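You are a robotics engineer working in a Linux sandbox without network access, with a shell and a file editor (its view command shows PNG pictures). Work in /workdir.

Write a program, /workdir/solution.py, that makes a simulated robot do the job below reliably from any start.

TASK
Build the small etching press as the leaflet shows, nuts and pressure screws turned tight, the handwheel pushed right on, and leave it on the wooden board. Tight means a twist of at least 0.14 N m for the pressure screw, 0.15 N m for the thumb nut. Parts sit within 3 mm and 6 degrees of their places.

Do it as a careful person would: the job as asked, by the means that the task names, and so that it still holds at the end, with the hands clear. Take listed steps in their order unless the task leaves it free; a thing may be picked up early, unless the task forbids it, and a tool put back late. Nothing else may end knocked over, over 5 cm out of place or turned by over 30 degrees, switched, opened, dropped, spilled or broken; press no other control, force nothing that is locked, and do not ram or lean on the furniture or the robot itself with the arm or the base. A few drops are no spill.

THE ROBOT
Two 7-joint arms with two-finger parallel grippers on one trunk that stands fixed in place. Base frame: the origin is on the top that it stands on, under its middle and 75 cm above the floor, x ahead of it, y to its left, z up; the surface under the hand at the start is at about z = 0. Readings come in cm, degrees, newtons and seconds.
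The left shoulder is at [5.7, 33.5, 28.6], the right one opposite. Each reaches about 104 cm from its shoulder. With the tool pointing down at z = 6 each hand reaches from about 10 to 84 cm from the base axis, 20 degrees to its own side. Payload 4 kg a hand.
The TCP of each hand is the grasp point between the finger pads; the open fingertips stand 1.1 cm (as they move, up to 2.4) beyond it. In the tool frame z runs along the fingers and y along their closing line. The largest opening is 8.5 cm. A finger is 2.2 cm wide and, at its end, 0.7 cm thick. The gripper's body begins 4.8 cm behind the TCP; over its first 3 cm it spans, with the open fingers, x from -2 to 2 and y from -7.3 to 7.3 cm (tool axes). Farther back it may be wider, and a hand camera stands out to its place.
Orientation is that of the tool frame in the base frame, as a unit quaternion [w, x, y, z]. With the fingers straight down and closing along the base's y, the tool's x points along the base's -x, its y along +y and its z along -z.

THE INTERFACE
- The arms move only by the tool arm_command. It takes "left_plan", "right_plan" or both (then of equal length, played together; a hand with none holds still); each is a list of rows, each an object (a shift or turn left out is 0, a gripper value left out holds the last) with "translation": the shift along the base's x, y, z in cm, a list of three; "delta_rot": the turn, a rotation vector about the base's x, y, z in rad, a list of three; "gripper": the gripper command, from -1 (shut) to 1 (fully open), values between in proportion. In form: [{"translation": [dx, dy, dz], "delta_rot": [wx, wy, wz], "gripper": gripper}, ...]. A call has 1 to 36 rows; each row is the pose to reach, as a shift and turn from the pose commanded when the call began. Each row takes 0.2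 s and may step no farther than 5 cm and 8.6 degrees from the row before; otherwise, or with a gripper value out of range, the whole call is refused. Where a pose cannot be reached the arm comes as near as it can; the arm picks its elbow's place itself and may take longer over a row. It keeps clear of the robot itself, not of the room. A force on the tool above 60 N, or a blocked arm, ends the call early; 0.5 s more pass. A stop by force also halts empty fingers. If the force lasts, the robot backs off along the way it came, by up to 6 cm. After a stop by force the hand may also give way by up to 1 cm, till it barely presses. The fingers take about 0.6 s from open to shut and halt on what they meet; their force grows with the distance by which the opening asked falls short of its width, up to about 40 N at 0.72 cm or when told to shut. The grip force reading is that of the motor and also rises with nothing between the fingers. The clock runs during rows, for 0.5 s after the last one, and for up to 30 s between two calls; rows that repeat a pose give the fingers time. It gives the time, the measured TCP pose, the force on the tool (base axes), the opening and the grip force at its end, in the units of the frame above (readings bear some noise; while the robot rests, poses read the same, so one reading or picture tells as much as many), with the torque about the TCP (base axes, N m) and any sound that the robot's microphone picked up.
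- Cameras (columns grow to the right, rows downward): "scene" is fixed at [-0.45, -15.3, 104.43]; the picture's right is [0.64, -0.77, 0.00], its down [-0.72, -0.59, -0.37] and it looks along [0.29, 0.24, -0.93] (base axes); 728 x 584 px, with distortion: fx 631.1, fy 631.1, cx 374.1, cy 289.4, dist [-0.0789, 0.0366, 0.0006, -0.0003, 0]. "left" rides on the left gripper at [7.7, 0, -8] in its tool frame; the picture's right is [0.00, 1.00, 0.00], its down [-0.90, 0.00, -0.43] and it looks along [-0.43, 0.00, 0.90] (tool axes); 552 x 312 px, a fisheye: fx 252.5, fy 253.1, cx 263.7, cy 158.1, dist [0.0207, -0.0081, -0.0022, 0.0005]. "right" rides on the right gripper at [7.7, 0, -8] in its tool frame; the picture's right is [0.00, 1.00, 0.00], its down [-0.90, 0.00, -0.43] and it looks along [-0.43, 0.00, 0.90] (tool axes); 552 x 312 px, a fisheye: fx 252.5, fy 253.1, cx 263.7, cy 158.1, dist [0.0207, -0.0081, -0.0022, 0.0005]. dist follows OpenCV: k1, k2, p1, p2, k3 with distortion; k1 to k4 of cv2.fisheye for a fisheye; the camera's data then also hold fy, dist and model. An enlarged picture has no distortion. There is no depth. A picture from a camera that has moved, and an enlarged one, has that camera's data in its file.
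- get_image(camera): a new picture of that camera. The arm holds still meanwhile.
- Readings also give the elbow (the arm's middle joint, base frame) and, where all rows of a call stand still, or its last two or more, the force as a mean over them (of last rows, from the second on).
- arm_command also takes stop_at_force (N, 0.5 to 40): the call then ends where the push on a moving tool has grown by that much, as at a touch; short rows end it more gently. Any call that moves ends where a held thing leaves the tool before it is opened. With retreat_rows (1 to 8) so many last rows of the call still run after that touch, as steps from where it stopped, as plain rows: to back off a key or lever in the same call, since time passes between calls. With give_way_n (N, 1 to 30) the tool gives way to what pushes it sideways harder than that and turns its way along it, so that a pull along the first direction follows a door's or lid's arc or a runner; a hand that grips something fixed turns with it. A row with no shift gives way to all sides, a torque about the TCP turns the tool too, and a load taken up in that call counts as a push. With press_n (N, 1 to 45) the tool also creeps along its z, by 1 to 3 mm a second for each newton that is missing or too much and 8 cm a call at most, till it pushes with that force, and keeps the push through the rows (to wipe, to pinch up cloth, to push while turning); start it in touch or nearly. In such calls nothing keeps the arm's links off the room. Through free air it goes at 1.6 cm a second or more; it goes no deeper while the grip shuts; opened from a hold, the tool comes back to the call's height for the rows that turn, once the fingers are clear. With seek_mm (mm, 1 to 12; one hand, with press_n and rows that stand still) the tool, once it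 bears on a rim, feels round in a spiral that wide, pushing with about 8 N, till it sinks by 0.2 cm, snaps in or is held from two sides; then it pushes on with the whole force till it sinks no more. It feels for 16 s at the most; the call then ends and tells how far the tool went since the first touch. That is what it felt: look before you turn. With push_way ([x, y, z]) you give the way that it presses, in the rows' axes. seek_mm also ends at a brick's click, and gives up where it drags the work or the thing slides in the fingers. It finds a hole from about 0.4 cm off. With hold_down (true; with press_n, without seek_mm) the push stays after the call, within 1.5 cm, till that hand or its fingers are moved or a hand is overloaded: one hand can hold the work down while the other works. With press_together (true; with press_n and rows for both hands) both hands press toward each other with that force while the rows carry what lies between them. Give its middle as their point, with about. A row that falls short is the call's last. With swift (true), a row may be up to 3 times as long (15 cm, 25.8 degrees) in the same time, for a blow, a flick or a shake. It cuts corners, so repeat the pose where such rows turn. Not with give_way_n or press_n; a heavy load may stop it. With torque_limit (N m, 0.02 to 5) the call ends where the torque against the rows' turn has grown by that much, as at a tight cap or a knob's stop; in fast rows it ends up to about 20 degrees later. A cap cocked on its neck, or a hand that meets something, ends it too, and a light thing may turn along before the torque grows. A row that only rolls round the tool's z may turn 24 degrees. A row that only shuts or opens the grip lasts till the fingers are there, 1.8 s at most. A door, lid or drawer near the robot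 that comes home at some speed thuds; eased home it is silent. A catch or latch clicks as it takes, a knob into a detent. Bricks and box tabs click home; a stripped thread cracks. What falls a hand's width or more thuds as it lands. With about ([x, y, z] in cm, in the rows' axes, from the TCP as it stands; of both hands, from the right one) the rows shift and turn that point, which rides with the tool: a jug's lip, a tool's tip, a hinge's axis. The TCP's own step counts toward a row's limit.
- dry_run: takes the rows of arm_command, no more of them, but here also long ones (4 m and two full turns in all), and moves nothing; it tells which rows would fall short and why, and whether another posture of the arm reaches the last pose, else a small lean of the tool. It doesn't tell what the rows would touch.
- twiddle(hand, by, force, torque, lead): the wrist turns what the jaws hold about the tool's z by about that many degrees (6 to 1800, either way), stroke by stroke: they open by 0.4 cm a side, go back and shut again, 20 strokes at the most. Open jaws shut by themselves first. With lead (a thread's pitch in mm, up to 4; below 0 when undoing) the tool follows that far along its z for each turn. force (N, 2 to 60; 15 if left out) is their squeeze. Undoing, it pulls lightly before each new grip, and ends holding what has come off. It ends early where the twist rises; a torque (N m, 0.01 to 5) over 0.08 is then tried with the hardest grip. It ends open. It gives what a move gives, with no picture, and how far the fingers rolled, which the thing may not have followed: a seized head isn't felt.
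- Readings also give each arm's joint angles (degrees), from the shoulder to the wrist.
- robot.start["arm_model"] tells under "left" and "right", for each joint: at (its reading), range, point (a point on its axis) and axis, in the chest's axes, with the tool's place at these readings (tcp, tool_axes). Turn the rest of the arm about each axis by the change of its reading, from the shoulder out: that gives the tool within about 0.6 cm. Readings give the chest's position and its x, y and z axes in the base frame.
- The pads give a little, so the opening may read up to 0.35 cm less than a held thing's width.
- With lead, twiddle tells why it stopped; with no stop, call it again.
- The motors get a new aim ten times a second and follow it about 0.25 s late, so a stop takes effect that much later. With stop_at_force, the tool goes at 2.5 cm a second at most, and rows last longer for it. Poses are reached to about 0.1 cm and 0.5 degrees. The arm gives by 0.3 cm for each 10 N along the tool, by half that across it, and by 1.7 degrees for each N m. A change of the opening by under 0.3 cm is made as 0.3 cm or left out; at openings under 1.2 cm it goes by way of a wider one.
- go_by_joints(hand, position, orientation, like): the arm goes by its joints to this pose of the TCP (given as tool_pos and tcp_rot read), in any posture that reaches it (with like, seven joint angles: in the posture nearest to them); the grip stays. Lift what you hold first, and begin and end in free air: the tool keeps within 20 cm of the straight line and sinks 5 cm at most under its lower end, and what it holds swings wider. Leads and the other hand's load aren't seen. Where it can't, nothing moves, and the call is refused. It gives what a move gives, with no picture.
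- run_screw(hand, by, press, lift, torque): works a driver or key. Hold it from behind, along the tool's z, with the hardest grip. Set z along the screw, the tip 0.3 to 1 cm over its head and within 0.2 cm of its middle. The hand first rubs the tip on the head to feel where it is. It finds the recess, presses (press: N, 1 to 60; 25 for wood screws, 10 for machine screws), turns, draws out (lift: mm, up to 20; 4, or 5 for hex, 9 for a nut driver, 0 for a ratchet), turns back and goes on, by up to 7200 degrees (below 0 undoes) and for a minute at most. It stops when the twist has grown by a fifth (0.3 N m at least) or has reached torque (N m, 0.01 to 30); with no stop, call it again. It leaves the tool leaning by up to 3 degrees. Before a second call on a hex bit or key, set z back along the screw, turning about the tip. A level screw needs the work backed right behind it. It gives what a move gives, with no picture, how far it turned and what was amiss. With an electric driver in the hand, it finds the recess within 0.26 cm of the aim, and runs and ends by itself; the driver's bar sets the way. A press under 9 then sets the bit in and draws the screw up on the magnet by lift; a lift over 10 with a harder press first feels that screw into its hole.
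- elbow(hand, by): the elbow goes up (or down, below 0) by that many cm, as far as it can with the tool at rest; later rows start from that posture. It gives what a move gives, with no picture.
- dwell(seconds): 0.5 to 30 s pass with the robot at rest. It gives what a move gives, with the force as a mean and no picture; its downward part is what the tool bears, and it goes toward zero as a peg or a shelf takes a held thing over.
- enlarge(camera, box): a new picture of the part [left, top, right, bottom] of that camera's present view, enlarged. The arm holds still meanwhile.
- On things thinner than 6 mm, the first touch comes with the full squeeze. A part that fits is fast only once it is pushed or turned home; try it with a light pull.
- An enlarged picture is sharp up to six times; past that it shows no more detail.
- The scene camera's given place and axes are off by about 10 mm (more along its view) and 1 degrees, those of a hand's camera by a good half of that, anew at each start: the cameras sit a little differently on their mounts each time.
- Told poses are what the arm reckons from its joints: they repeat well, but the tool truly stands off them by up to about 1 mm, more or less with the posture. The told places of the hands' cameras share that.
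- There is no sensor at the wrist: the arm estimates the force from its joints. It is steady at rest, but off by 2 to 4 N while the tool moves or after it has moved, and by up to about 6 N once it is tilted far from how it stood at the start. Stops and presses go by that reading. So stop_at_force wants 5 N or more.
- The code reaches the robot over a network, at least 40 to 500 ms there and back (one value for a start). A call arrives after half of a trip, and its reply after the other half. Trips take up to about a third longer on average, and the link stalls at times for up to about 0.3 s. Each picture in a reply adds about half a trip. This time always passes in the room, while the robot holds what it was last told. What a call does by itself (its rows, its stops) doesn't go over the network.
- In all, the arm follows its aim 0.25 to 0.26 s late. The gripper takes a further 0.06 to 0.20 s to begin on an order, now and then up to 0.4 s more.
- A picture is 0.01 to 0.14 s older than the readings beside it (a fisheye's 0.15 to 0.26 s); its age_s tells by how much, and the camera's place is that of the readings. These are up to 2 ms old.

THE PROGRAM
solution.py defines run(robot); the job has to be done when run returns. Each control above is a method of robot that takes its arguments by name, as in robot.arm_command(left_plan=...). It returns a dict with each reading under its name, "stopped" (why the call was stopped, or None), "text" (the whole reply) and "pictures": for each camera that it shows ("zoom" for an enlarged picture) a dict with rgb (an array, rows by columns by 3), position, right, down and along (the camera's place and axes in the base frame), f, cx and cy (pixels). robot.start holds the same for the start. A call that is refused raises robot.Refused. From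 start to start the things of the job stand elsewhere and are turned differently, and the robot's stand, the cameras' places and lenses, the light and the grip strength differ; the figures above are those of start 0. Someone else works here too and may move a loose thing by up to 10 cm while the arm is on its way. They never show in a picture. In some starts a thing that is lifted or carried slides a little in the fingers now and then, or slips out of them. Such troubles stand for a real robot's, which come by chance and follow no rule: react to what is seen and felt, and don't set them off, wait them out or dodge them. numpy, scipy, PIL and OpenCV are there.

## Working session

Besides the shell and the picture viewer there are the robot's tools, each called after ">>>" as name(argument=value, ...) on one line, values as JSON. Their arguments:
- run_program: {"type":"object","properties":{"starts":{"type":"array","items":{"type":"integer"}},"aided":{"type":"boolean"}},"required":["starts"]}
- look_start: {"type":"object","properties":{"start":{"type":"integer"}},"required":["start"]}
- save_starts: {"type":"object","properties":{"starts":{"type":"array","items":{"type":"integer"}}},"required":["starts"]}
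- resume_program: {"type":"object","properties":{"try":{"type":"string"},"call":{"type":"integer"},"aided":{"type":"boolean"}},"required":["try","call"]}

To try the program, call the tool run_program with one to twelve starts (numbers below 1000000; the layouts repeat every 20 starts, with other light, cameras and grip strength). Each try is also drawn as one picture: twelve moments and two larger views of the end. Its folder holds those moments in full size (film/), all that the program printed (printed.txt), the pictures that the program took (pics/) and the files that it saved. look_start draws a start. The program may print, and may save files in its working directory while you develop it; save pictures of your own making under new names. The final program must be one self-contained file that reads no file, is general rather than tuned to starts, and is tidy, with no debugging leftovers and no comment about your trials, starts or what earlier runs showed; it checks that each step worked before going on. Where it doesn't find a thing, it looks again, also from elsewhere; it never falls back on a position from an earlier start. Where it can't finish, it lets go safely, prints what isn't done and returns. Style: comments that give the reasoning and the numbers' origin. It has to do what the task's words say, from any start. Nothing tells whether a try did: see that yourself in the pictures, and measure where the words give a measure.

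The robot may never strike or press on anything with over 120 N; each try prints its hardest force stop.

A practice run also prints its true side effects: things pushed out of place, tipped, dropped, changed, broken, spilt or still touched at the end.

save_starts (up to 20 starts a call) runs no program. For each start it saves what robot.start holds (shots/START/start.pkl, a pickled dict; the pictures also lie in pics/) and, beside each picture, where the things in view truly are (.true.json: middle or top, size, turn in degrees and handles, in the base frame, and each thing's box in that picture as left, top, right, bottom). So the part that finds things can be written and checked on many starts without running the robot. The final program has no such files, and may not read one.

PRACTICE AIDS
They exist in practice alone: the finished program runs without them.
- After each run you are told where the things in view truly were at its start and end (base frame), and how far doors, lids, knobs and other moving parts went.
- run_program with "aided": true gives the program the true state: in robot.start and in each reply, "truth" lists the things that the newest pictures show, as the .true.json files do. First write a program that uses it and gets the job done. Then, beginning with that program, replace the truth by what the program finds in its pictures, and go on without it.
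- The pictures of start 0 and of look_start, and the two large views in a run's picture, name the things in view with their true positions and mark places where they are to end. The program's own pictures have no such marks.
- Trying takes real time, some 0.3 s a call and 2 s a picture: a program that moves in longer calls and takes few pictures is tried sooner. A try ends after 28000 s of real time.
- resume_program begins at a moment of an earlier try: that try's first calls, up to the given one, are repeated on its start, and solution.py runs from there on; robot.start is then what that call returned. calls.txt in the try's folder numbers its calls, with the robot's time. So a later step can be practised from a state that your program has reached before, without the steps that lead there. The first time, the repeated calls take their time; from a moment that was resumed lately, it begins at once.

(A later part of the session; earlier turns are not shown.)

```bash
cd /workdir && cat src/f_bench.py
```

```text
# ----------------------------------------------------------------------------------------------
# The bench: where the frame, the board and the loose parts are, and how the hands get about
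# ----------------------------------------------------------------------------------------------

TRAVEL = 21.0  # the TCP's height on the way: the press stands 13.2 high, the wheel hangs 5 below


class GiveUp(Exception):
    """The job can't go on."""


def fit(shape, picture, pose, spread, reach, screens=(), pivot=None):
    """The pose that suits the picture best, and the share of the edges that match then.

    spread is how far it may shift along and turn about the axes of pivot (else its own), and
    reach how many cm its edges may be off.
    """
    pivot = pose if pivot is None else pivot
    to_camera, from_pivot = inv(picture.pose), inv(pivot) @ pose
    reach = reach * picture.focal / norm(apply(to_camera, pivot[:3, 3]))
    by, match = adjust(shape, picture, lambda x: to_camera @ nudged(pivot, x) @ from_pivot, spread,
                       min(reach, 30), [(picture.fingers, picture.tool), *screens])
    return nudged(pivot, by) @ from_pivot, match


def best_of(fits):
    return max(fits, key=lambda found: found[1], default=(None, 0.0))


def padded(shape, pose, margin):
    return apply(pose, shape.bounds + margin * np.sign(shape.bounds - shape.bounds.mean(axis=0)))


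def green_patches(picture):
    """The middles of the largest green patches, in pixels."""
    mask = cv2.morphologyEx(np.uint8(tinted(picture.image, 'green')), cv2.MORPH_OPEN, np.ones((5, 5)))
    _, _, stats, middles = cv2.connectedComponentsWithStats(mask)
    return middles[1:][np.argsort(-stats[1:, cv2.CC_STAT_AREA])[:3]]


class Bench:
    def __init__(self, robot):
        self.robot = robot
        self.arms = [Arm(robot, 'left'), Arm(robot, 'right')]
        self.frame = self.board = self.busy = self.carried = None
        self.loose = []  # parts, with their poses in the base frame
        self.built = []  # parts, with their poses in the frame

    def other(self, arm):
        return self.arms[arm is self.arms[0]]

    @staticmethod
    def upright(arm, x, y, z, wrist=0.0):
        """The pose there with the fingers down and the last joint at about this angle."""
        heading = math.degrees(math.atan2(y - arm.shoulder[1], x - arm.shoulder[0]))
        return tool_pose(x, y, z, heading + 180 + wrist)

    def parking(self, arm):
        """High, and swung out to its own side, where the other arm never comes."""
        x, y = arm.shoulder[:2] + (14, 29 * np.sign(arm.shoulder[1]))
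        return self.upright(arm, x, y, 32)

    def swing(self, arm, goal, opening=None):
        """To a pose in free air, in a straight line, winding the last joint the way it can go."""
        joints = arm.solve(goal)
        if joints is None:
            raise GiveUp('a pose is out of reach')
        spin = ((joints - arm.joints) * arm.axes[:, 2])[::2].sum()
        stopped = arm.move(goal, opening, 4.0, spin + wrap(turn_of(goal @ inv(arm.pose))[2] - spin))
        if abs(arm.joints - joints).max() > 20: log('joints', arm.side, goal @ inv(DOWN), arm.joints, joints.round(), arm.off(goal))
        if not stopped and (arm.off(goal) > 1 or abs(arm.joints[6] - joints[6]) > 120):
            # The arm has wound itself up the other way.
            with contextlib.suppress(self.robot.Refused):
                arm.go_by_joints(goal, joints)
        return stopped

    def wake(self):
        for arm in self.arms:
            arm.move(shift(z=max(0, 32 - arm.pose[2, 3])) @ arm.pose, WIDEST)
            arm.go_by_joints(self.parking(arm), arm.solve(self.parking(arm)))

    def frame_in(self, picture, near, half, yaws):
        """The frame as one picture shows it. A raw camera may be off by 1 cm and 1 degree."""
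        stances = [shift(z=BOARD + z) @ turn(z=yaw) for yaw in yaws for z in range(-2, 3)]
        guesses = scan(picture, FRAME, stances, near, half, 0.15, keep=2)
        return best_of(fit(FRAME, picture, guess, [1, 1, 1, 2, 2, 2], 0.7) for _, guess in guesses)

    def find_frame(self, arm):
        """A first, rough place of the frame: the big green thing."""
        side = np.sign(arm.shoulder[1])
        for x, y in ((32, 5), (32, -20), (34, 20)):
            self.swing(arm, tool_pose(x, y * side, 32))
            wide = arm.look(box((x - 18, x + 18), (y * side - 40, y * side + 40), (0, 5)))
            for pixel in green_patches(wide):
                near = wide.on_level(pixel, 4)
                picture = arm.look(box((-12, 12), (-12, 12), (-3, 6)) + near)
                pose, match = self.frame_in(picture, near, 3.5, range(-90, 90, 5))
                if match > 0.55:
                    self.frame = shift(*pose[:2, 3], BOARD) @ turn(z=yaw_of(pose))
                    return
        raise GiveUp('the frame is not to be seen')

    def calibrate(self, arm):
        """The camera's true seat on the hand is the one with which the frame, seen from all
        round, always stands level at one place on the board. Whether that seat was found."""
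        pictures = []
        for wrist, aside in itertools.product((120, 0, -120), (-7, 7)):
            # Views from off the middle tell a turned camera from a turned frame.
            self.swing(arm, self.upright(arm, *self.frame[:2, 3], 22, wrist) @ shift(-2, aside))
            pictures.append(arm.look(apply(self.frame, box((-8.5, 8.5), (-11, 11), (0, 10)))))
        return self.reconcile(arm, pictures)

    def reconcile(self, arm, pictures):
        def misfit(x):
            # A single view gives the frame's middle to about 0.03 cm and its turn to 0.12 degrees;
            # the camera sits within about 1 cm and 1 degree of where it is said to.
            back = inv(shift(x[6], x[7], BOARD + 5) @ turn(z=x[8]))
            errors = [back @ nudged(camera, x) @ seen @ shift(z=5) for camera, seen in views]
            return np.concatenate([x[:6]] + [np.r_[e[:3, 3] / 0.03, turn_of(e) / 0.12] for e in errors])

        yaws = yaw_of(self.frame) + np.arange(-6, 7, 3)
        finds = [self.frame_in(picture, self.frame[:2, 3], 4.5, yaws) for picture in pictures]
        # The views that fit at once bring the camera so near its seat that the others fit too.
        for _ in range(3):
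            views = [(picture.pose, inv(picture.pose) @ pose)
                     for picture, (pose, match) in zip(pictures, finds) if match > 0.7]
            log('cal', np.array([match for _, match in finds]))
            if len(views) < 2:
                return False
            best = least_squares(misfit, np.r_[np.zeros(6), self.frame[:2, 3], yaw_of(self.frame)],
                                 loss='soft_l1', f_scale=2)
            arm.mount = nudged(arm.mount, best.x)
            self.frame = shift(*best.x[6:8], BOARD) @ turn(z=best.x[8])
            log('calib', arm.side, best.x, np.sqrt(np.mean(best.fun ** 2)))
            if len(views) == len(pictures):
                break
            for picture in pictures:
                picture.pose = picture.tool @ arm.mount
            finds = [fit(FRAME, picture, self.frame, [.3, .3, .3, 1, 1, 1], 0.5) for picture in pictures]
        return len(views) >= 5 and np.sqrt(np.mean(best.fun ** 2)) < 3

    def track_frame(self, arm, screens=()):
        """Sets the frame's pose right from where the camera is. Whether it could be seen."""
        picture = arm.look(padded(FRAME, self.frame, 1))

        def fitted(guess, reach):
            hiding = [(part.shape, guess @ part.pose) for part in self.built] + list(screens)
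            return fit(FRAME, picture, guess, [.3, .3, .03, .1, .1, .5], reach, hiding)

        pose, match = fitted(self.frame, 0.25)
        for half, turned in ((3, 12), (12, 60)):
            if match > (0.7 if half < 5 else 0.55):
                break
            if half > 5:
                # It isn't where it was: someone may have moved it.
                picture = arm.look(padded(FRAME, self.frame, half))
            stances = [shift(z=BOARD) @ turn(z=yaw_of(self.frame) + yaw) for yaw in range(-turned, turned + 1, 3)]
            guesses = scan(picture, FRAME, stances, self.frame[:2, 3], half, 0.14)
            pose, match = best_of([(pose, match)] + [fitted(guess, 0.4) for _, guess in guesses])
        log('frame', *[picture] * (match < 0.7), FRAME, pose, match)
        if match > 0.55:
            self.frame = pose
        return match > 0.55

    def find_board(self, arm):
        self.swing(arm, self.raised(arm, shift(*self.frame[:2, 3], 0) @ HALF_ROUND @ DOWN, 34))
        picture = arm.look(apply(self.frame, box((-18, 18), (-44, 44), (0, 0))))
        stances = [shift(z=BOARD) @ turn(z=yaw_of(self.frame) + yaw) for yaw in range(-20, 21)]
        pose, match = best_of(fit(PLANK, picture, guess, [1, 1, .01, .01, .01, 1], 1)
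                              for _, guess in scan(picture, PLANK, stances, self.frame[:2, 3], 10, 0.3))
        log('board', picture, PLANK, pose, match)
        if match > 0.6:
            self.board = pose
        return match > 0.6

    # Finding the loose parts

    def things(self, but=None):
        """Everything known, as shapes with their poses."""
        return ([(FRAME, self.frame)] + [(p.shape, self.frame @ p.pose) for p in self.built if p is not but]
                + [(p.shape, p.pose) for p in self.loose if p is not but])

    def level(self, point):
        """The height of the top under this point."""
        on_board = PLANK.distance(apply(inv(self.board), [[*point[:2], BOARD / 2]]))[0] < 0
        return BOARD if on_board else 0.0

    def identify(self, kind, picture, near, half, but=None):
        """The pose of a part of this kind near a point (or None), and what the find is worth:
        the amount of edge that it explains, since a plainer outline often fits a richer one."""
        distance = norm(picture.pose[:3, 3] - near)
        cell = max(distance / 300, kind.shape.radius / 45)
        others = [(shape, pose) for shape, pose in self.things(but)
                  if norm(pose[:3, 3] - near) < shape.radius + kind.shape.radius + 4]
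        finds = []
        for rest in kind.rests:
            stances = kind.stances(rest, self.level(near), cell)
            for score, guess in scan(picture, kind.shape, stances, near, half, cell, keep=2):
                pose, match = fit(kind.shape, picture, guess, [.3, .3, .03, .3, .3, 5], 3 * cell,
                                  others, shift(*guess[:3, 3]))
                shown = len(kind.shape.seen_from(apply(inv(pose), picture.pose[:3, 3])))
                if match > 0.45 and match + score > 1.2 and not self.taken(kind.shape, pose, but):
                    finds.append((pose, (match + score - 1) * shown * (1.1 if rest is kind.rests[0] else 1)))
        return best_of(finds)

    def taken(self, shape, pose, but=None):
        """Whether a known thing fills a good part of that place."""
        return any((other.distance(apply(inv(at) @ pose, shape.inner)) < 0.1).mean() > 0.1
                   for other, at in self.things(but) if norm(at[:3, 3] - pose[:3, 3]) < 20)

    def survey(self, yaw=180):
        """Four overlapping pictures along the board, searched in tiles of 11 cm: within one of
        those a part looks about the same."""
        pictures = []
        for y in (30, 10, -10, -30):
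            middle = self.board @ shift(y=y)
            above = shift(*middle[:2, 3], 30) @ turn(z=yaw_of(middle) + yaw) @ DOWN @ shift(3)
            arm = min(self.arms, key=lambda arm: norm(above[:2, 3] - arm.shoulder[:2])
                      + 15 * (arm is not self.busy))
            self.travel(arm, self.raised(arm, above, 0), WIDEST)
            pictures.append(arm.look(apply(middle, box((-16, 16), (-16, 16), (0, 1)))))
        tiles = [apply(self.board, (x, y, 0)) for x in (-11, 0, 11) for y in np.arange(-38.5, 39, 11)]
        views = [min(pictures, key=lambda p: abs(p.project(tile) - p.size / 2).max()) for tile in tiles]
        self.loose = []
        for kind in KINDS.values():
            missing = kind.count - sum(part.kind is kind for part in self.built)
            cell = max(0.12, kind.shape.radius / 35)
            stances = [pose for rest in kind.rests[:2] for pose in kind.stances(rest, BOARD, cell)]
            guesses = [(score, pose, picture) for tile, picture in zip(tiles, views) if missing
                       for score, pose in scan(picture, kind.shape, stances, tile, 6, cell)]
            guesses = [(guess, picture) for score, guess, picture in sorted(guesses, key=lambda entry: -entry[0])
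                       if score > 0.55 and not self.taken(kind.shape, guess)]
            finds = [self.identify(kind, picture, guess[:3, 3], 2) for guess, picture in guesses[:3 * missing + 2]]
            for pose, worth in sorted(finds, key=lambda found: -found[1]):
                if missing and worth and not self.taken(kind.shape, pose):
                    self.loose.append(Part(kind, pose))
                    missing -= 1
            log('survey', kind.name, missing, *[p.pose for p in self.loose if p.kind is kind])
        log('survey', pictures[0]); log('survey', pictures[1]); log('survey', pictures[2]); log('survey', pictures[3])

    # Getting about

    def room(self, arm, tool, opening, things):
        """The least gap between the hand and these things, the table and the robot."""
        hand = hand_shape(round(opening, 1))
        spots = apply(tool, np.vstack([hand.points, hand.corners]))
        # Behind the board the leaflet stands, leaning back by 30 degrees.
        behind = 16.5 + 0.55 * spots[:, 2] - apply(inv(self.board), spots)[:, 0]
        # The robot keeps a hand 7 cm from an arm's foot and 9.5 from its shoulder and the trunk.
        posts = [np.hypot(*(spots[:, :2] - each.shoulder[:2]).T)
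                 - np.where((spots[:, 2] > 20) & (each is not arm), 9.5, 7) for each in self.arms]
        gaps = [spots[:, 2].min() - self.level(tool[:3, 3]), behind.min(), np.min(posts),
                np.hypot(*spots[:, :2].T).min() - 9.5]
        for shape, pose in things:
            if norm(pose[:3, 3] - tool[:3, 3]) < shape.radius + 14:
                gaps.append(shape.distance(apply(inv(pose), spots)).min())
                gaps.append(hand.distance(apply(inv(tool) @ pose, shape.points[::7])).min())
        return min(gaps)

    def raised(self, arm, pose, by):
        """The pose so much higher, and as far toward the frame as it takes to be in reach."""
        pose = shift(z=by) @ pose
        way = (self.frame[:2, 3] - pose[:2, 3]) / (norm(self.frame[:2, 3] - pose[:2, 3]) + 1e-9)
        for step in np.arange(0, 25, 1.5):
            moved = shift(*way * step) @ pose
            if arm.solve(moved) is not None and (
                    self.board is None or self.room(arm, moved, WIDEST, []) > 0):
                return moved
        return None

    def aloft(self, arm, pose):
        return self.raised(arm, pose, max(0, TRAVEL - pose[2, 3]))

    def rise(self, arm):
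        if arm.pose[2, 3] < TRAVEL - 0.5:
            goal = self.aloft(arm, arm.pose)
            return arm.move(shift(z=TRAVEL - arm.pose[2, 3]) @ arm.pose if goal is None else goal)
        return None

    def park(self, arm):
        self.rise(arm)
        self.swing(arm, self.parking(arm), WIDEST)

    def travel(self, arm, goal, opening=None, rise=True):
        """Up, across and down to a pose, with the other arm parked. Gives why it stopped, or None."""
        if self.busy not in (None, arm):
            self.park(self.busy)
        self.busy = arm
        if not rise:
            return arm.move(goal, opening)
        return (self.rise(arm) or self.swing(arm, self.aloft(arm, goal), opening)
                or (arm.move(goal) if goal[2, 3] < TRAVEL else None))

    def view(self, arm, shape, pose, but=None, earlier=()):
        """Brings the camera above a shape, on the side from which the most of it shows, and well
        away from the earlier camera poses."""
        middle = apply(pose, shape.bounds.mean(axis=0))

        def merit(tool):
            eye = (tool @ arm.mount)[:3, 3]
            points = apply(pose, shape.points[shape.seen_from(apply(inv(pose), eye), 60)])
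            hidden = [other.hides(apply(inv(at), points), apply(inv(at), eye)) for other, at in self.things(but)
                      if norm(at[:3, 3] - middle) < 15]
            return (-np.any(hidden, axis=0).mean() - norm(turn_of(tool @ inv(arm.pose))) / 1800
                    - norm(tool[:2, 3] - middle[:2]) / 30 - sum(norm(eye - pose[:3, 3]) < 10 for pose in earlier))

        # At 17 the fingertips clear the finished press by 2.7 cm.
        tools = [self.raised(arm, tool_pose(*middle[:2], 17, yaw) @ shift(-3), 0) for yaw in range(0, 360, 45)]
        self.travel(arm, max((tool for tool in tools if tool is not None), key=merit), WIDEST)

    def strain(self, arm, tool, openings, things, least):
        """How ill a pose suits the arm: by lean, by joints near their ends and by lack of room.
        None if it can't be taken, or leaves less room than least."""
        lean = math.degrees(math.acos(min(1, -tool[2, 2])))
        joints = arm.solve(tool) if lean < 42 else None
        if joints is None or arm.solve(shift(z=3) @ tool) is None:
            return None
        room = min(self.room(arm, tool, opening, things) for opening in openings)
        if room < least or self.aloft(arm, tool) is None:
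            return None
        return (lean / 10 + max(0, abs(joints[3] - 90) - 40) / 12 + max(0, abs(joints[6]) - 120) / 30
                + 3 * max(0, 0.6 - room))
```

```bash
cd /workdir && cat src/g_job.py
```

```text
# ----------------------------------------------------------------------------------------------
# The job
# ----------------------------------------------------------------------------------------------

TWIST = 0.3  # N m: twice what is asked for, since the arm reckons a twist only to about 0.1
PLAY = 0.3  # cm: how far a part may sit off its place


class Step:
    """A part's place in the frame. Going along way, the part meets the frame entry cm before its
    place and is let go of short cm before it. Later it is set right if it is over play cm off."""

    def __init__(self, name, seat, entry, short=0.0, play=0.2, grips=None, pitch=0.0, way=(0, 0, -1)):
        self.kind, self.seat, self.entry, self.short = KINDS[name], seat, entry, short
        self.grips, self.play, self.pitch = grips or self.kind.grips, play, pitch
        self.way = np.array(way, float)
        self.part, self.tight = Part(self.kind, seat), not pitch
        self.spread = [.15, .15, .15, 1, 1, 5 if pitch else 1]

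    def before(self, distance):
        return shift(*-distance * self.way) @ self.seat

    def lacking(self, pose):
        """How far a pose in the frame still lies before the place."""
        return (self.seat - pose)[:3, 3] @ self.way


def leaflet():
    """The steps in the leaflet's order. Heights follow from the stack: slot floor 1.4, block 0.7
    under the journal, lower roller 2.6 + 1.4, bed 0.6, upper roller 1.8, cheeks 7.8, bridge 0.8.
    The threads are M6 and M8; they take hold about six turns before they are home."""
    sides = (5.5, -5.5)
    return ([Step('bearing block', shift(x, 0, 2.2), 6.4) for x in sides]
            + [Step('lower roller', shift(z=2.6), 5.7)]
            + [Step('guide roller', shift(0, y, 3.2), 1.7) for y in (-6.2, 6.2)]
            + [Step('bed', shift(z=4.0), 5.7, play=0.14), Step('upper roller', shift(z=6.4), 1.9, play=0.12)]
            + [Step('bearing block', shift(x, 0, 6.8) @ turn(y=180), 1.8, 1.3, grips=[TOP_GRIP]) for x in sides]
            + [Step('bridge', shift(x, 0, 8.2), 1.9) for x in sides]
            + [Step('thumb nut', shift(x, y, 8.64), 1.06, 0.6, pitch=1.0) for x in sides for y in (2.7, -2.7)]
            + [Step('pressure screw', shift(x, 0, 7.7), 0.9, 0.75, pitch=1.25) for x in sides]
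            + [Step('handwheel', shift(-7.7, 0, 6.4), 2.4, 1.2, way=(1, 0, 0))])


class Plan:
    """Which arm takes which part with which grip; the turns pick among the part's equal poses."""

    def __init__(self, arm, grip, part, take_turn, put_turn, short):
        self.arm, self.grip, self.part, self.short = arm, grip, part, short
        self.take, self.put_turn = part.pose @ take_turn @ grip.pose, put_turn


class Job(Bench):
    def prepare(self):
        self.wake()
        self.find_frame(self.arms[0])
        for arm in self.arms:
            if self.busy is not None:
                self.park(self.busy)
            self.busy = arm
            if not (self.calibrate(arm) or self.calibrate(arm)):
                raise GiveUp(f'the {arm.side} camera could not be set true')
        if not self.find_board(self.busy):
            raise GiveUp('the board is not to be seen')
        self.survey()

    # Taking a part up

    def plan(self, step):
        """The easiest way to bring one of the loose parts to the step's place, or None."""
        best, least = None, math.inf
        for arm, grip in itertools.product(self.arms, step.grips):
            puts = []
            for put_turn in step.kind.turns:
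                # A leaning hand may have to let go early; the part then slides down its slot.
                for short in step.short + np.arange(0, 4 if grip.lean else 0.1, 0.5):
                    tool = self.frame @ step.before(short) @ put_turn @ grip.pose
                    strain = self.strain(arm, tool, (grip.width, min(WIDEST, grip.width + 0.8)),
                                         self.things(), 0.25 if grip.lean else 0.02)
                    first = self.frame @ step.before(step.entry + 1.2) @ put_turn @ grip.pose
                    if strain is not None and self.strain(arm, first, (grip.width,), [], 0) is not None:
                        puts.append((strain, tool, put_turn, short))
                        break
            for part, take_turn in itertools.product(self.loose, step.kind.turns):
                if part.kind is step.kind and puts:
                    tool = part.pose @ take_turn @ grip.pose
                    strain = self.strain(arm, tool, (grip.width, min(WIDEST, grip.width + 1.2)),
                                         self.things(part), 0.1)
                    for more, put, put_turn, short in puts if strain is not None else ():
                        # Turning costs time, and swings a long part about.
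                        cost = (strain + more + 0.7 * (arm is not self.busy)
                                + norm(turn_of(put @ inv(tool))) / 1000 * (2 + step.kind.shape.radius))
                        if cost < least:
                            best, least = Plan(arm, grip, part, take_turn, put_turn, short), cost
        log('plan', step.kind.name, least, *([best.arm.side, best.take @ inv(DOWN), best.short] if best else []))
        return best

    def fetch(self, step):
        """Takes up a part for the step. Gives the plan."""
        for attempt in range(6):
            plan = self.plan(step)
            if plan is None:
                self.survey((180, 90, -90)[attempt % 3])
                continue
            arm, part, grip = plan.arm, plan.part, plan.grip
            self.travel(arm, self.raised(arm, plan.take, 7), WIDEST)
            picture = arm.look(padded(part.shape, part.pose, 1.5))
            pose, _ = self.identify(part.kind, picture, part.pose[:3, 3], 1.5, part)
            if pose is None:
                log('gone', picture)
                self.survey()
                continue
            log('take', picture, part.shape, pose)
            part.pose = pose
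            take = min((pose @ each @ grip.pose for each in part.kind.turns),
                       key=lambda tool: norm(turn_of(tool @ inv(plan.take))))
            if norm(turn_of(take @ inv(plan.take))) < 20 and self.take(arm, take, grip, 1.2):
                self.loose.remove(part)
                self.carried, plan.take = plan, take
                arm.move(shift(z=3) @ arm.pose, step=1)
                return plan
        raise GiveUp(f'no {step.kind.name} could be taken up')

    def take(self, arm, tool, grip, slack):
        """Down round the part, with the fingers that much wider, and shut. Whether they have it."""
        opening = min(WIDEST, grip.width + slack)
        stopped = (arm.move(shift(z=4) @ tool, opening) or arm.settle(shift(z=2.5) @ tool, 0.08)
                   or arm.move(tool, step=1, stop_at_force=10))
        if not stopped and abs(arm.grip(0) - grip.width) < 0.25:
            st(arm, 'shut')
            arm.holding = grip.width
            return True
        st(arm, 'missed')
        arm.grip(opening)
        arm.move(shift(z=4) @ arm.pose, step=1)
        return False

    def let_go(self, arm, width):
        arm.grip(min(WIDEST, width + 0.8))
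        arm.move(shift(z=max(5, 14 - arm.pose[2, 3])) @ arm.pose, step=1.5)

    def put_back(self):
        """Sets the part in the hand down where it came from."""
        plan, self.carried = self.carried, None
        self.travel(plan.arm, shift(z=3) @ plan.take)
        plan.arm.move(plan.take, step=0.5, stop_at_force=8)
        self.let_go(plan.arm, plan.grip.width + 0.4)
        self.loose.append(plan.part)

    # Putting it in

    def in_hand(self, arm, shape, held):
        """The part's pose in the tool, or None. Between flat pads it can only slide along x and z
        and tip about y; the wheel may also roll."""
        picture = arm.look(padded(shape, arm.pose @ held, 1.0))
        pivot = arm.pose @ shift(z=tip_depth(arm.opening) - 0.5)

        def fitted(x, z, tip):
            slid = nudged(pivot, [x, 0, z, 0, tip, 0]) @ inv(pivot) @ arm.pose @ held
            return best_of(fit(shape, picture, slid @ turn(x=roll), [.2, .05, .2, 5 if shape is WHEEL else .5, 2, .5],
                               0.3, self.things(), pivot) for roll in ((0, -8, 8) if shape is WHEEL else (0,)))

        pose, match = fitted(0, 0, 0)
        if match < 0.65:
            pose, match = best_of(fitted(*slide) for slide in itertools.product(
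                (0, -.4, .4), (0, .4, .8), (0, -8, 8)))
        log('held', picture, shape, pose, match, 'slid', inv(pivot) @ pose @ inv(arm.pose @ held) @ pivot)
        return inv(arm.pose) @ pose if match > 0.5 else None

    def aim(self, arm, step, screens):
        """The step's place as the camera sees it from here. The part in the hand is seen from the
        same spot, so what is wrong with the camera's place drops out."""
        if not self.track_frame(arm, screens):
            raise GiveUp('the frame is lost')
        if step.kind.shape is not SCREW:
            return self.frame
        # A screw goes into the bridge's hole, and the bridge has 0.06 cm of play on its studs.
        bridge = min((part for part in self.built if part.shape is BRIDGE),
                     key=lambda part: norm(part.pose - step.seat))
        picture = arm.look(padded(BRIDGE, self.frame @ bridge.pose, 0.3))
        pose, match = fit(BRIDGE, picture, self.frame @ bridge.pose, [.05, .05, .01, .1, .1, .5], 0.15,
                          self.things(bridge)[1:] + screens)
        log('bridge', picture, BRIDGE, pose, match, inv(self.frame) @ pose)
        return pose @ inv(bridge.pose) if match > 0.6 else self.frame

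    def insert(self, step, plan):
        """Brings the part in till it is to be let go of. Whether it went in."""
        arm, shape, held = plan.arm, step.kind.shape, inv(plan.grip.pose)
        frame, wheel = self.frame, shape is WHEEL

        def tool(distance):
            return frame @ step.before(distance) @ plan.put_turn @ inv(held)

        def lacking():
            return step.lacking(inv(frame) @ arm.pose @ held)

        # The wheel's hub grips its shaft with about 9 N; all else goes in freely.
        push = dict(step=0.15 if step.pitch or wheel else 0.3, stop_at_force=16 if wheel else 8)
        moved = True
        for _ in range(4):
            # Level with its shaft, the wheel would be hidden by the pressure screw's knob.
            self.travel(arm, shift(z=5 if wheel else 0.3) @ tool(step.entry + 1.2), rise=moved)
            held, before = self.in_hand(arm, shape, held), frame
            if held is None or norm(turn_of(held @ plan.grip.pose)) > 20:
                return False
            frame = self.aim(arm, step, [(shape, arm.pose @ held)])
            moved = norm((frame - before)[:3, 3]) > 1
            if moved:
                continue
            way = frame[:3, :3] @ step.way
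            for distance in (0.9, 0.5):
                arm.move(tool(step.entry + distance))
            arm.settle(tool(step.entry + 0.2), 0.025, way)
            log('off', (arm.pose - tool(step.entry + 0.2))[:3, 3], turn_of(arm.pose @ inv(tool(0))))
            end = plan.short - (0.4 if step.pitch or wheel else 0)
            arm.move(tool(end), **push)
            st(arm, f'in {lacking():.2f}')
            # In by half its way, or by 0.35 cm, a part is past the rim that it could have met.
            if lacking() > step.entry - min(0.35, (step.entry - plan.short) / 2) - 0.5 * wheel:
                arm.play([{}] * 3, press_n=8, seek_mm=2, push_way=list(way))
                arm.move(shift(*way * (lacking() - end)) @ arm.pose, **push)
                st(arm, f'sought {lacking():.2f}')
            if lacking() < plan.short + (0.18 if step.pitch else 0.35):
                return True
            arm.move(tool(step.entry + 1.2), step=1)
        return False

    def press_down(self, arm, step):
        """An upper block drops the last bit by itself, and may hang on its journal. The shut
        fingers press it home, a little outward so that they miss the roller's barrel."""
        top = apply(self.frame, step.seat[:3, 3] * (1.05, 1, 1)) + (0, 0, 0.8 + tip_depth(0))
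        tool = tool_pose(*top, yaw_of(arm.pose @ inv(DOWN)))
        arm.move(shift(z=2) @ tool, 0)
        arm.move(shift(z=-0.5) @ tool, step=0.4, stop_at_force=10)
        st(arm, f'pressed {arm.pose[2, 3] - top[2]:.2f}')
        arm.move(shift(z=5) @ tool, step=1.5)

    def tighten(self, arm, step, lacking):
        """Turns a nut or screw down, two turns at a time. It is tight once it stands at its place
        and the hardest grip, or the twist allowed, turns it no further. Whether it got there."""
        facing = math.inf
        for _ in range(14):
            # The flats repeat every 30 degrees, so it takes an odd number of 15 to see it follow.
            by = 15 + 30 * round(np.clip(lacking / step.pitch * 3600 - 60, 60, 690) / 30)
            rolled, tight = arm.twiddle(by, step.pitch, TWIST)
            lacking = max(0, lacking - rolled / 3600 * step.pitch)
            pose, match = self.measure(arm, step, (lacking, lacking + 0.25))
            if match < 0.6:
                return False
            lacking, before, facing = max(0, step.lacking(pose)), facing, yaw_of(pose)
            st(arm, f'turned {by} {rolled} {tight} {lacking:.2f} {wrap(before - facing, 30):.1f}')
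            if lacking < 0.12 and abs(wrap(before - facing, 30)) < 5 and (tight or abs(wrap(rolled, 30)) > 10):
                return True
            # The strokes leave the hand a little askew.
            middle = apply(self.frame, (*pose[:2, 3], step.seat[2, 3] + lacking + step.grips[0].pose[2, 3]))
            arm.settle(tool_pose(*middle, yaw_of(arm.pose @ inv(DOWN))), 0.06)
        return False

    def find_flats(self, step):
        """Turns the wheel's place to suit the roller's hexagon: the hub has 4 degrees of play."""
        roller = next(part for part in self.built if part.shape is UPPER_ROLLER)
        arm, cameras = self.busy, []
        for _ in range(4):
            self.view(arm, HEX_END, self.frame @ roller.pose, roller, cameras)
            self.track_frame(arm)
            axle = self.frame @ roller.pose
            cameras.append(arm.pose @ arm.mount)
            picture = arm.look(padded(HEX_END, axle, 1))
            pose, match = best_of(fit(HEX_END, picture, axle @ turn(x=angle), [.1, .1, .05, 10, .1, .1], 0.15,
                                      self.things(roller), axle @ shift(-8)) for angle in (0, -20, 20))
            log('hex', picture, HEX_END, pose, match, inv(self.frame) @ pose)
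            if match > 0.75:
                phase = wrap(turn_of(inv(self.frame) @ pose)[0], 60)
                step.seat = step.part.pose = shift(*step.seat[:3, 3]) @ turn(x=phase)
                return
        raise GiveUp("the roller's hexagon is not to be seen")

    def push_on(self, arm, step, lacking, force):
        """The hand would meet the pressure screw's knob before the wheel is home. So the edges of
        the fingers, 6.4 cm apart, push its rim the rest of the way, up to a hard stop."""
        def tool(distance, grip):
            return self.frame @ shift(*step.before(distance)[:3, 3]) @ grip.pose

        grips = [Grip(6.4, (-.6 - 1.1, 0, -1), yaw, roll=roll) for yaw in (180, 0) for roll in (0, -20, 20)]
        strains = [[self.strain(arm, tool(distance, grip), (6.4,), self.things(step.part), 0.1)
                    for distance in (0, lacking + 0.6)] for grip in grips]
        options = [(sum(pair) + norm(turn_of(tool(0, grip) @ inv(arm.pose))) / 100, k)
                   for k, (grip, pair) in enumerate(zip(grips, strains)) if None not in pair]
        if not options:
            raise GiveUp('the handwheel is out of reach')
        grip = grips[min(options)[1]]
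        self.travel(arm, shift(z=8) @ tool(lacking + 0.6, grip), 6.4)
        arm.move(tool(lacking + 0.6, grip), step=1, stop_at_force=10)
        arm.move(tool(-1.2, grip), step=0.15, stop_at_force=force)
        st(arm, f'pushed {(arm.pose - tool(0, grip))[:3, 3]}')
        arm.move(tool(lacking + 0.6, grip), step=1)
        arm.move(shift(z=8) @ arm.pose, step=2)

    # Checking it

    def measure(self, arm, step, distances):
        """The pose in the frame of the step's part, looked for at these distances before its
        place, and the share of its edges that match."""
        shape = step.kind.shape
        picture = arm.look(np.vstack([padded(shape, self.frame @ step.before(distance), 1.2) for distance in distances]))
        # Nuts and screws may stand turned any way; their 12 flats repeat every 30 degrees.
        guesses = [self.frame @ step.before(distance) @ turn(z=angle) for distance in distances
                   for angle in ((0, 10, 20) if step.pitch else (0,))]
        pose, match = best_of(fit(shape, picture, guess, step.spread, 0.3, self.things(step.part),
                                  shift(*guess[:3, 3]) @ turn(z=yaw_of(self.frame))) for guess in guesses)
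        log('measure', picture, shape, pose, match, inv(self.frame) @ pose @ inv(step.seat) @ shift(*step.seat[:3, 3]))
        return inv(self.frame) @ pose, match

    def locate(self, step, here):
        """The part's pose in the frame, or None. Where little of it shows, two views have to agree."""
        arm, cameras, doubtful = self.busy, [], []
        for attempt in range(4):
            if attempt or not here:
                self.view(arm, step.kind.shape, self.frame @ step.seat, step.part, cameras)
            elif arm.opening < WIDEST - 0.3:
                arm.grip(WIDEST)
            cameras.append(arm.pose @ arm.mount)
            if self.track_frame(arm, [(step.kind.shape, self.frame @ step.seat)]):
                pose, match = self.measure(arm, step, np.arange(0, step.entry + 0.2, 0.4))
                if match > 0.65 or match > 0.5 and any(norm((pose - other)[:3, 3]) < 0.15 for other in doubtful):
                    return pose
                doubtful += [pose] * (match > 0.5)
        return None

    def reach_for(self, step, pose):
        """Grips a part that sits in the frame. Gives the grip and its pose on the part, or None."""
        options = [(strain + (arm is not self.busy), k, arm, each @ grip.pose, grip)
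                   for k, (arm, each, grip) in enumerate(itertools.product(self.arms, step.kind.turns, step.grips))
                   for strain in [self.strain(arm, self.frame @ pose @ each @ grip.pose,
                                              (grip.width, min(WIDEST, grip.width + 0.8)), self.things(step.part), 0.05)]
                   if strain is not None]
        if not options:
            return None
        _, _, arm, hold, grip = min(options)
        tool = self.frame @ pose @ hold
        self.travel(arm, shift(z=max(5, 14 - tool[2, 3])) @ tool, min(WIDEST, grip.width + 0.8))
        return (grip, hold) if self.take(arm, tool, grip, 0.8) else None

    def set_right(self, step, pose, attempt):
        """Brings a part that is in the frame, but not quite at its place, the rest of the way."""
        lacking = step.lacking(pose)
        if step.kind.shape is WHEEL:
            self.push_on(self.busy, step, lacking, 17 + 7 * attempt)
        elif step.grips[0] is TOP_GRIP:
            self.press_down(self.busy, step)
        else:
            # What is seen of a small tilt is mostly error, so the hand comes square to the frame.
            square = turn(z=yaw_of(pose)) if step.pitch else shift(*-step.seat[:3, 3]) @ step.seat
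            gripped = self.reach_for(step, shift(*pose[:3, 3]) @ square)
            if gripped and step.pitch:
                step.tight = self.tighten(self.busy, step, max(0, lacking))
            elif gripped:
                self.busy.move(self.frame @ step.seat @ gripped[1], step=0.3, stop_at_force=12)
            if gripped:
                self.let_go(self.busy, gripped[0].width)

    def check(self, step, here=True):
        """Sees that the part sits at its place, and sets it right if it is a little off. Gives how
        far off it is in the end, or None if it isn't in the frame."""
        for attempt in range(5):
            pose = self.locate(step, here)
            if pose is None:
                return None
            lacking = step.lacking(pose)
            aside = norm(np.cross((pose - step.seat)[:3, 3], step.way))
            if aside < step.play and lacking < 0.2 and step.tight or attempt == 4:
                return math.hypot(aside, lacking) if step.tight else math.inf
            self.set_right(step, pose, attempt)
            here = step.kind.shape is not WHEEL

    def bring(self, step):
        """Fetches the step's part and puts it in. Whether it was let go of in the frame."""
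        plan = self.fetch(step)
        arm = plan.arm
        if not self.insert(step, plan):
            self.put_back()
            return False
        self.carried = None
        if step.pitch:
            step.tight = self.tighten(arm, step, step.short)
        self.let_go(arm, plan.grip.width)
        if plan.grip is TOP_GRIP:
            self.press_down(arm, step)
        return True

    def do(self, step):
        if step.kind.shape is WHEEL:
            self.find_flats(step)
        for _ in range(6):
            try:
                if not self.bring(step):
                    continue
                off = self.check(step, here=step.kind.shape is not WHEEL)
            except Slipped:
                st(self.busy, 'SLIPPED'); log('slip', self.busy.look(box((-15, 15), (-15, 15), (0, 0)) + self.busy.pose[:3, 3] * (1, 1, 0)))
                self.carried = None
                self.busy.grip(WIDEST)
                # Lost over the frame, it may have fallen into its place.
                over_frame = norm((self.busy.pose - self.frame)[:2, 3]) < 10
                off = self.check(step, here=False) if over_frame else None
            if off is not None:
                if off > PLAY:
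                    raise GiveUp(f'a {step.kind.name} does not go home')
                self.built.append(step.part)
                return
            log('NOT DONE')
            self.survey()
        raise GiveUp(f'a {step.kind.name} could not be put in')
```

```bash
cd /workdir && cat src/b_shape.py src/d_vision.py
```

```text
# ----------------------------------------------------------------------------------------------
# Shapes: unions of convex solids, with the edges that a camera can see on them
# ----------------------------------------------------------------------------------------------

def box(xs, ys, zs):
    return np.array(list(itertools.product(xs, ys, zs)), float)


def rounded(xs, ys, zs, radius):
    """A box with its edges rounded off, in facets of 30 degrees."""
    corners = box(xs, ys, zs)
    arc = [(math.cos(a), math.sin(a), 0) for a in np.radians([0, 30, 60])]
    ways = np.vstack([np.roll(arc, k, axis=1) for k in range(3)])
    outward = np.sign(corners - corners.mean(axis=0))
    return (corners[:, None] + outward[:, None] * radius * (ways - 1)).reshape(-1, 3)


def slab(xs, outline):
    """A convex outline of (y, z) corners, drawn out along x."""
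    return np.array([(x, y, z) for x in xs for y, z in outline], float)


def lathe(profile, axis=2, at=(0, 0, 0), sides=32):
    """A convex body of revolution from (place along the axis, radius) pairs."""
    angles = np.arange(sides) * 2 * np.pi / sides
    points = np.array([(r * np.cos(a), r * np.sin(a), h) for h, r in profile for a in angles])
    return np.roll(points, axis + 1, axis=1) + at


def mirrored(solids, *axes):
    for axis in axes:
        solids = solids + [solid * np.where(np.arange(3) == axis, -1, 1) for solid in solids]
    return solids


class Bulk:
    """A union of convex solids, each given by its corners."""

    def __init__(self, solids):
        self.hulls = [ConvexHull(solid) for solid in solids]
        self.corners = np.vstack(solids)
        planes = [np.unique(hull.equations.round(5) + 0.0, axis=0) for hull in self.hulls]
        self.planes = np.vstack(planes)
        self.firsts = np.cumsum([0] + [len(p) for p in planes[:-1]])

    def distance(self, points):
        """How far the points lie outside (never too much; below 0 inside)."""
        heights = points @ self.planes[:, :3].T + self.planes[:, 3]
        return np.maximum.reduceat(heights, self.firsts, axis=1).min(axis=1)

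    def hides(self, points, eye):
        """Which points lie behind the bulk as seen from the eye; its outer 0.012 don't count."""
        here = (points @ self.planes[:, :3].T + self.planes[:, 3] + 0.012).astype(np.float32)
        there = (self.planes[:, :3] @ eye + self.planes[:, 3] + 0.012).astype(np.float32)
        cross = here / np.where(abs(here - there) < 1e-6, np.float32(1e-6), here - there)
        enter = np.maximum.reduceat(np.where(here > 0, np.where(there > 0, 2, cross), 0),
                                    self.firsts, axis=1)
        leave = np.minimum.reduceat(np.where(there > 0, cross, 1), self.firsts, axis=1)
        return (enter < leave).any(axis=1)


class Shape(Bulk):
    """A bulk with points along its edges. Loops are the rims of holes; blunt solids show no edge."""

    def __init__(self, colour, solids, loops=(), blunt=(), step=0.15):
        super().__init__([*solids, *blunt])
        self.colour = colour
        low, high = self.corners.min(axis=0), self.corners.max(axis=0)
        self.bounds = box(*zip(low, high))
        spots = np.random.default_rng(0).uniform(low, high, (2000, 3))
        self.inner = spots[self.distance(spots) < -0.03][:150]
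        edges = [(a, b, np.zeros((2, 3))) for loop in loops for a, b in zip(loop, np.roll(loop, 1, 0))]
        for hull in self.hulls[:len(solids)]:
            for face, others in enumerate(hull.neighbors):
                for k, other in enumerate(others):
                    normals = hull.equations[[face, other], :3]
                    if other > face and normals[0] @ normals[1] < 0.9999:
                        edges.append((*hull.points[np.delete(hull.simplices[face], k)], normals))
        dots = [(a + (b - a) * (k + 0.5) / count, (b - a) / norm(b - a), normals)
                for a, b, normals in edges for count in [max(1, round(norm(b - a) / step))]
                for k in range(count)]
        self.points, self.ways, self.faces = (np.array(column) for column in zip(*dots))
        # Facets that meet at under 35 degrees stand for a round face: only its outline shows.
        self.round = (self.faces[:, 0] * self.faces[:, 1]).sum(1) > math.cos(math.radians(35))
        self.real = self._on_crease()
        self.radius = np.linalg.norm(self.corners, axis=1).max()

    def _on_crease(self):
        """False on seams: there half or all of a small ring round the edge is inside the shape."""
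        first = np.cross(self.ways, [0.31, 0.53, 0.79])
        first /= np.linalg.norm(first, axis=1, keepdims=True)
        second = np.cross(self.ways, first)
        inside = sum(self.distance(self.points + 0.01 * (np.cos(a) * first + np.sin(a) * second))
                     < 1e-4 for a in np.arange(24) * np.pi / 12)
        is_loop = ~self.faces.any(axis=(1, 2))
        return is_loop | np.where(self.round, inside < 14, (abs(inside - 12) > 1) & (inside < 23))

    def seen_from(self, eye, most=None):
        """The numbers of the edge points that show, thinned out to about so many."""
        facing = np.einsum('nij,nj->ni', self.faces, eye - self.points)
        shown = np.flatnonzero(self.real & (~self.round | (facing[:, 0] * facing[:, 1] < 0)))
        if most and len(shown) > 2 * most:
            shown = shown[np.linspace(0, len(shown) - 1, 2 * most).astype(int)]
        return shown[~self.hides(self.points[shown], eye)]


# ----------------------------------------------------------------------------------------------
# Vision: a shape is found and measured by laying its edges on those of a picture
# ----------------------------------------------------------------------------------------------

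def camera_pose(data):
    return pose_from(data['position'], [data['right'], data['down'], data['along']])


def tinted(image, colour):
    """Which pixels have this colour. Ratios of the channels don't change with the light;
    the wood lies at about 0.17 (red over green) and 0.26 (green over blue), the cloth near it."""
    red, green, blue = np.moveaxis(np.log(image + 8), -1, 0)
    warm, yellow, bright = red - green, green - blue, image.max(axis=-1)
    grey = (abs(warm) < 0.11) & (abs(yellow) < 0.11)
    return {'brass': (yellow > 0.58) | (bright > 245) & (warm < 0.1) & (image[..., 1] > 240),
            'steel': grey & (bright > 90),
            'black': grey & (bright < 150) | (bright < 45),
            'brown': (warm > yellow + 0.08) & (warm < 0.75),
            'red': warm > yellow + 0.5,
            'green': warm < -0.1}[colour]


class Picture:
    """An enlarged (so undistorted) picture from a hand's camera."""

    def __init__(self, data, pose):
        self.pose = pose
        self.focal = data['f']
        self.centre = np.array([data['cx'], data['cy']])
        self.image = cv2.GaussianBlur(data['rgb'].astype(np.float32), (0, 0), 0.9)
        self.size = np.array(self.image.shape[1::-1])

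    def pixels(self, in_camera):
        return self.centre + self.focal * in_camera[..., :2] / np.maximum(in_camera[..., 2:], 0.1)

    def project(self, points):
        return self.pixels(apply(inv(self.pose), points))

    def on_level(self, pixels, level):
        """Where the rays through these pixels meet a level."""
        rays = np.insert((np.asarray(pixels, float) - self.centre) / self.focal, 2, 1, axis=-1)
        rays = rays @ self.pose[:3, :3].T
        return self.pose[:3, 3] + rays * (level - self.pose[2, 3]) / rays[..., 2:]

    def covers(self, pixels, margin=5):
        return ((pixels > margin) & (pixels < self.size - margin)).all(axis=-1)

    def sample(self, pixels):
        return cv2.remap(self.image, pixels.astype(np.float32), None, cv2.INTER_LINEAR,
                         borderMode=cv2.BORDER_REPLICATE)

    def nearest_edges(self, pixels, along, reach):
        """Across each model edge: how many pixels off the picture's edge lies, and its weight."""
        across = along[:, ::-1] * (-1, 1)
        step = max(0.5, reach / 20)
        steps = np.arange(-reach - 2 * step, reach + 2.01 * step, step)
        line = pixels[:, None] + steps[None, :, None] * across[:, None]
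        colours = sum(self.sample(line + k * along[:, None]) for k in (-2, 0, 2)) / 3
        slope = np.linalg.norm(colours[:, 2:] - colours[:, :-2], axis=2) / (2 * step)
        before, here, after = slope[:, :-2], slope[:, 1:-1], slope[:, 2:]
        # Past 12 levels a pixel an edge is beyond doubt, so from there on nearness decides.
        merit = ((here >= after) & (here > before)) * np.minimum(here, 12 + 0.1 * here)
        merit = merit * np.exp(-(steps[2:-2] / reach) ** 2)
        best = np.arange(len(pixels)), merit.argmax(axis=1)
        bend = np.minimum(before[best] - 2 * here[best] + after[best], -1e-6)
        offset = steps[2:-2][best[1]] + step * 0.5 * (before[best] - after[best]) / bend
        # Grain and soft shadows stay under about 2.5 levels a pixel.
        weight = np.clip((here[best] - 2.5) / 6, 0, 1) * (merit[best] > 0)
        return across, np.where(weight > 0, offset, 0), weight


def edges_in(picture, shape, in_camera, screens, most):
    """The shape's edge points that the picture shows: points, pixels and directions."""
    eye = inv(in_camera)[:3, 3]
    shown = shape.seen_from(eye, most)
    for screen, screen_pose in screens:
        to_screen = inv(screen_pose) @ picture.pose @ in_camera
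        shown = shown[~screen.hides(apply(to_screen, shape.points[shown]), apply(to_screen, eye))]
    points = shape.points[shown]
    seen = apply(in_camera, points)
    pixels = picture.pixels(seen)
    along = picture.pixels(apply(in_camera, points + 0.01 * shape.ways[shown])) - pixels
    length = np.linalg.norm(along, axis=1)
    # An edge seen end on has no direction in the picture.
    keep = picture.covers(pixels) & (length > 0.002 * picture.focal / np.maximum(seen[:, 2], 0.1))
    return points[keep], pixels[keep], along[keep] / length[keep, None]


def adjust(shape, picture, in_camera, spread, reach, screens):
    """Robust least squares for the unknowns x of in_camera(x), the shape's pose in the camera.

    spread says how far each unknown may be expected from 0, and reach how many pixels the edges
    may be off at first. Gives x and the share of the edge points that then match.
    """
    spread = np.asarray(spread, float)
    x = np.zeros(len(spread))
    for reach in [r for r in reach * 0.6 ** np.arange(8) if r > 3.2] + [3, 2.5, 2.5]:
        points, pixels, along = edges_in(picture, shape, in_camera(x), screens, 500)
        if len(points) < 12:
            return x, 0.0
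        across, offset, weight = picture.nearest_edges(pixels, along, reach)
        moved = [picture.pixels(apply(in_camera(x + 1e-3 * unit), points)) - pixels
                 for unit in np.eye(len(x))]
        slope = 1e3 * (np.array(moved) * across).sum(axis=2).T
        step = np.zeros(len(x))
        for _ in range(6):
            # Neighbouring points share their errors, so four of them count as one.
            trust = weight / (1 + ((slope @ step - offset) / (reach / 3)) ** 2) / 4
            firmness = slope.T @ (slope * trust[:, None]) + np.diag(spread ** -2)
            step = np.linalg.solve(firmness, slope.T @ (trust * offset) - x / spread ** 2)
        x = x + step
    # The shapes are true to about 0.02 cm, which in a close picture is more than a pixel.
    near = max(1.2, 0.025 * picture.focal / norm(in_camera(x)[:3, 3]))
    return x, float(np.mean(np.minimum(1, 2 * weight) * (abs(slope @ step - offset) < near)))


def plan_view(picture, colour, level, centre, half, cell):
    """A level square as the picture shows it: its edges, with doubled angles so that they have
    no sign, and where it has the colour."""
    line = np.arange(-round(half / cell), round(half / cell) + 1) * cell
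    xs, ys = np.meshgrid(centre[0] + line, centre[1] + line)
    pixels = picture.project(np.dstack([xs, ys, np.full_like(xs, level)]))
    image = cv2.GaussianBlur(picture.sample(pixels), (0, 0), 0.6)
    gx, gy = (cv2.Sobel(image, cv2.CV_32F, *way, scale=1 / 8) for way in ((1, 0), (0, 1)))
    field = np.dstack([(gx * gx - gy * gy).sum(2), 2 * (gx * gy).sum(2)])
    # Saturating at about 7 levels a cell makes faint and glaring edges count alike.
    field /= np.linalg.norm(field, axis=2, keepdims=True) + 7 ** 2
    field = np.dstack([field, tinted(image, colour)])
    return np.float32(field * picture.covers(pixels, 2)[..., None])


def scan(picture, shape, stances, middle, half, cell, keep=3):
    """The likeliest poses within a square, best first. A stance is a pose at x = y = 0."""
    span, pad = math.ceil(half / cell), math.ceil(1.5 * shape.radius / cell) + 2
    eye, middle = picture.pose[:3, 3], np.array(middle[:2])
    level = apply(stances[0], shape.inner)[:, 2].mean()
    field = plan_view(picture, shape.colour, level, middle, (span + pad) * cell, cell)
    if field[..., 2].sum() * cell ** 2 < 0.5:
        return []

    def flat(points):
        rays = apply(pose, points) - eye
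        return (eye[:2] + rays[:, :2] * (level - eye[2]) / rays[:, 2:] - middle) / cell

    scores = []
    for stance in stances:
        pose = shift(*middle) @ stance
        shown = shape.seen_from(apply(inv(pose), eye), 120)
        spots = flat(np.vstack([shape.points[shown], shape.inner]))
        ways = flat(shape.points[shown] + 0.01 * shape.ways[shown]) - spots[:len(shown)]
        angle = 2 * np.arctan2(ways[:, 1], ways[:, 0])
        # The edges make up two thirds of the score and the colour one third.
        weights = np.vstack([np.c_[-np.cos(angle), -np.sin(angle), 0 * angle] / len(angle),
                             np.tile([0, 0, 0.5 / len(shape.inner)], (len(shape.inner), 1))])
        cells = np.clip(np.round(spots).astype(int) + pad, 0, 2 * pad)
        low, high = cells.min(axis=0), cells.max(axis=0)
        stencil = np.zeros((*(high - low + 1)[::-1], 3), np.float32)
        np.add.at(stencil, tuple((cells - low).T[::-1]), weights)
        part = field[low[1]:high[1] + 2 * span + 1, low[0]:high[0] + 2 * span + 1]
        scores.append(cv2.matchTemplate(np.ascontiguousarray(part), stencil, cv2.TM_CCORR))
    best, which = np.max(scores, axis=0), np.argmax(scores, axis=0)
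    apart = 2 * round(0.4 / cell) + 1
    peaks = np.argwhere(best >= cv2.dilate(best, np.ones((apart, apart))))
    peaks = peaks[np.argsort(-best[tuple(peaks.T)])[:keep]]
    return [(float(best[row, column]),
             shift(*middle + (np.array([column, row]) - span) * cell) @ stances[which[row, column]])
            for row, column in peaks]
```

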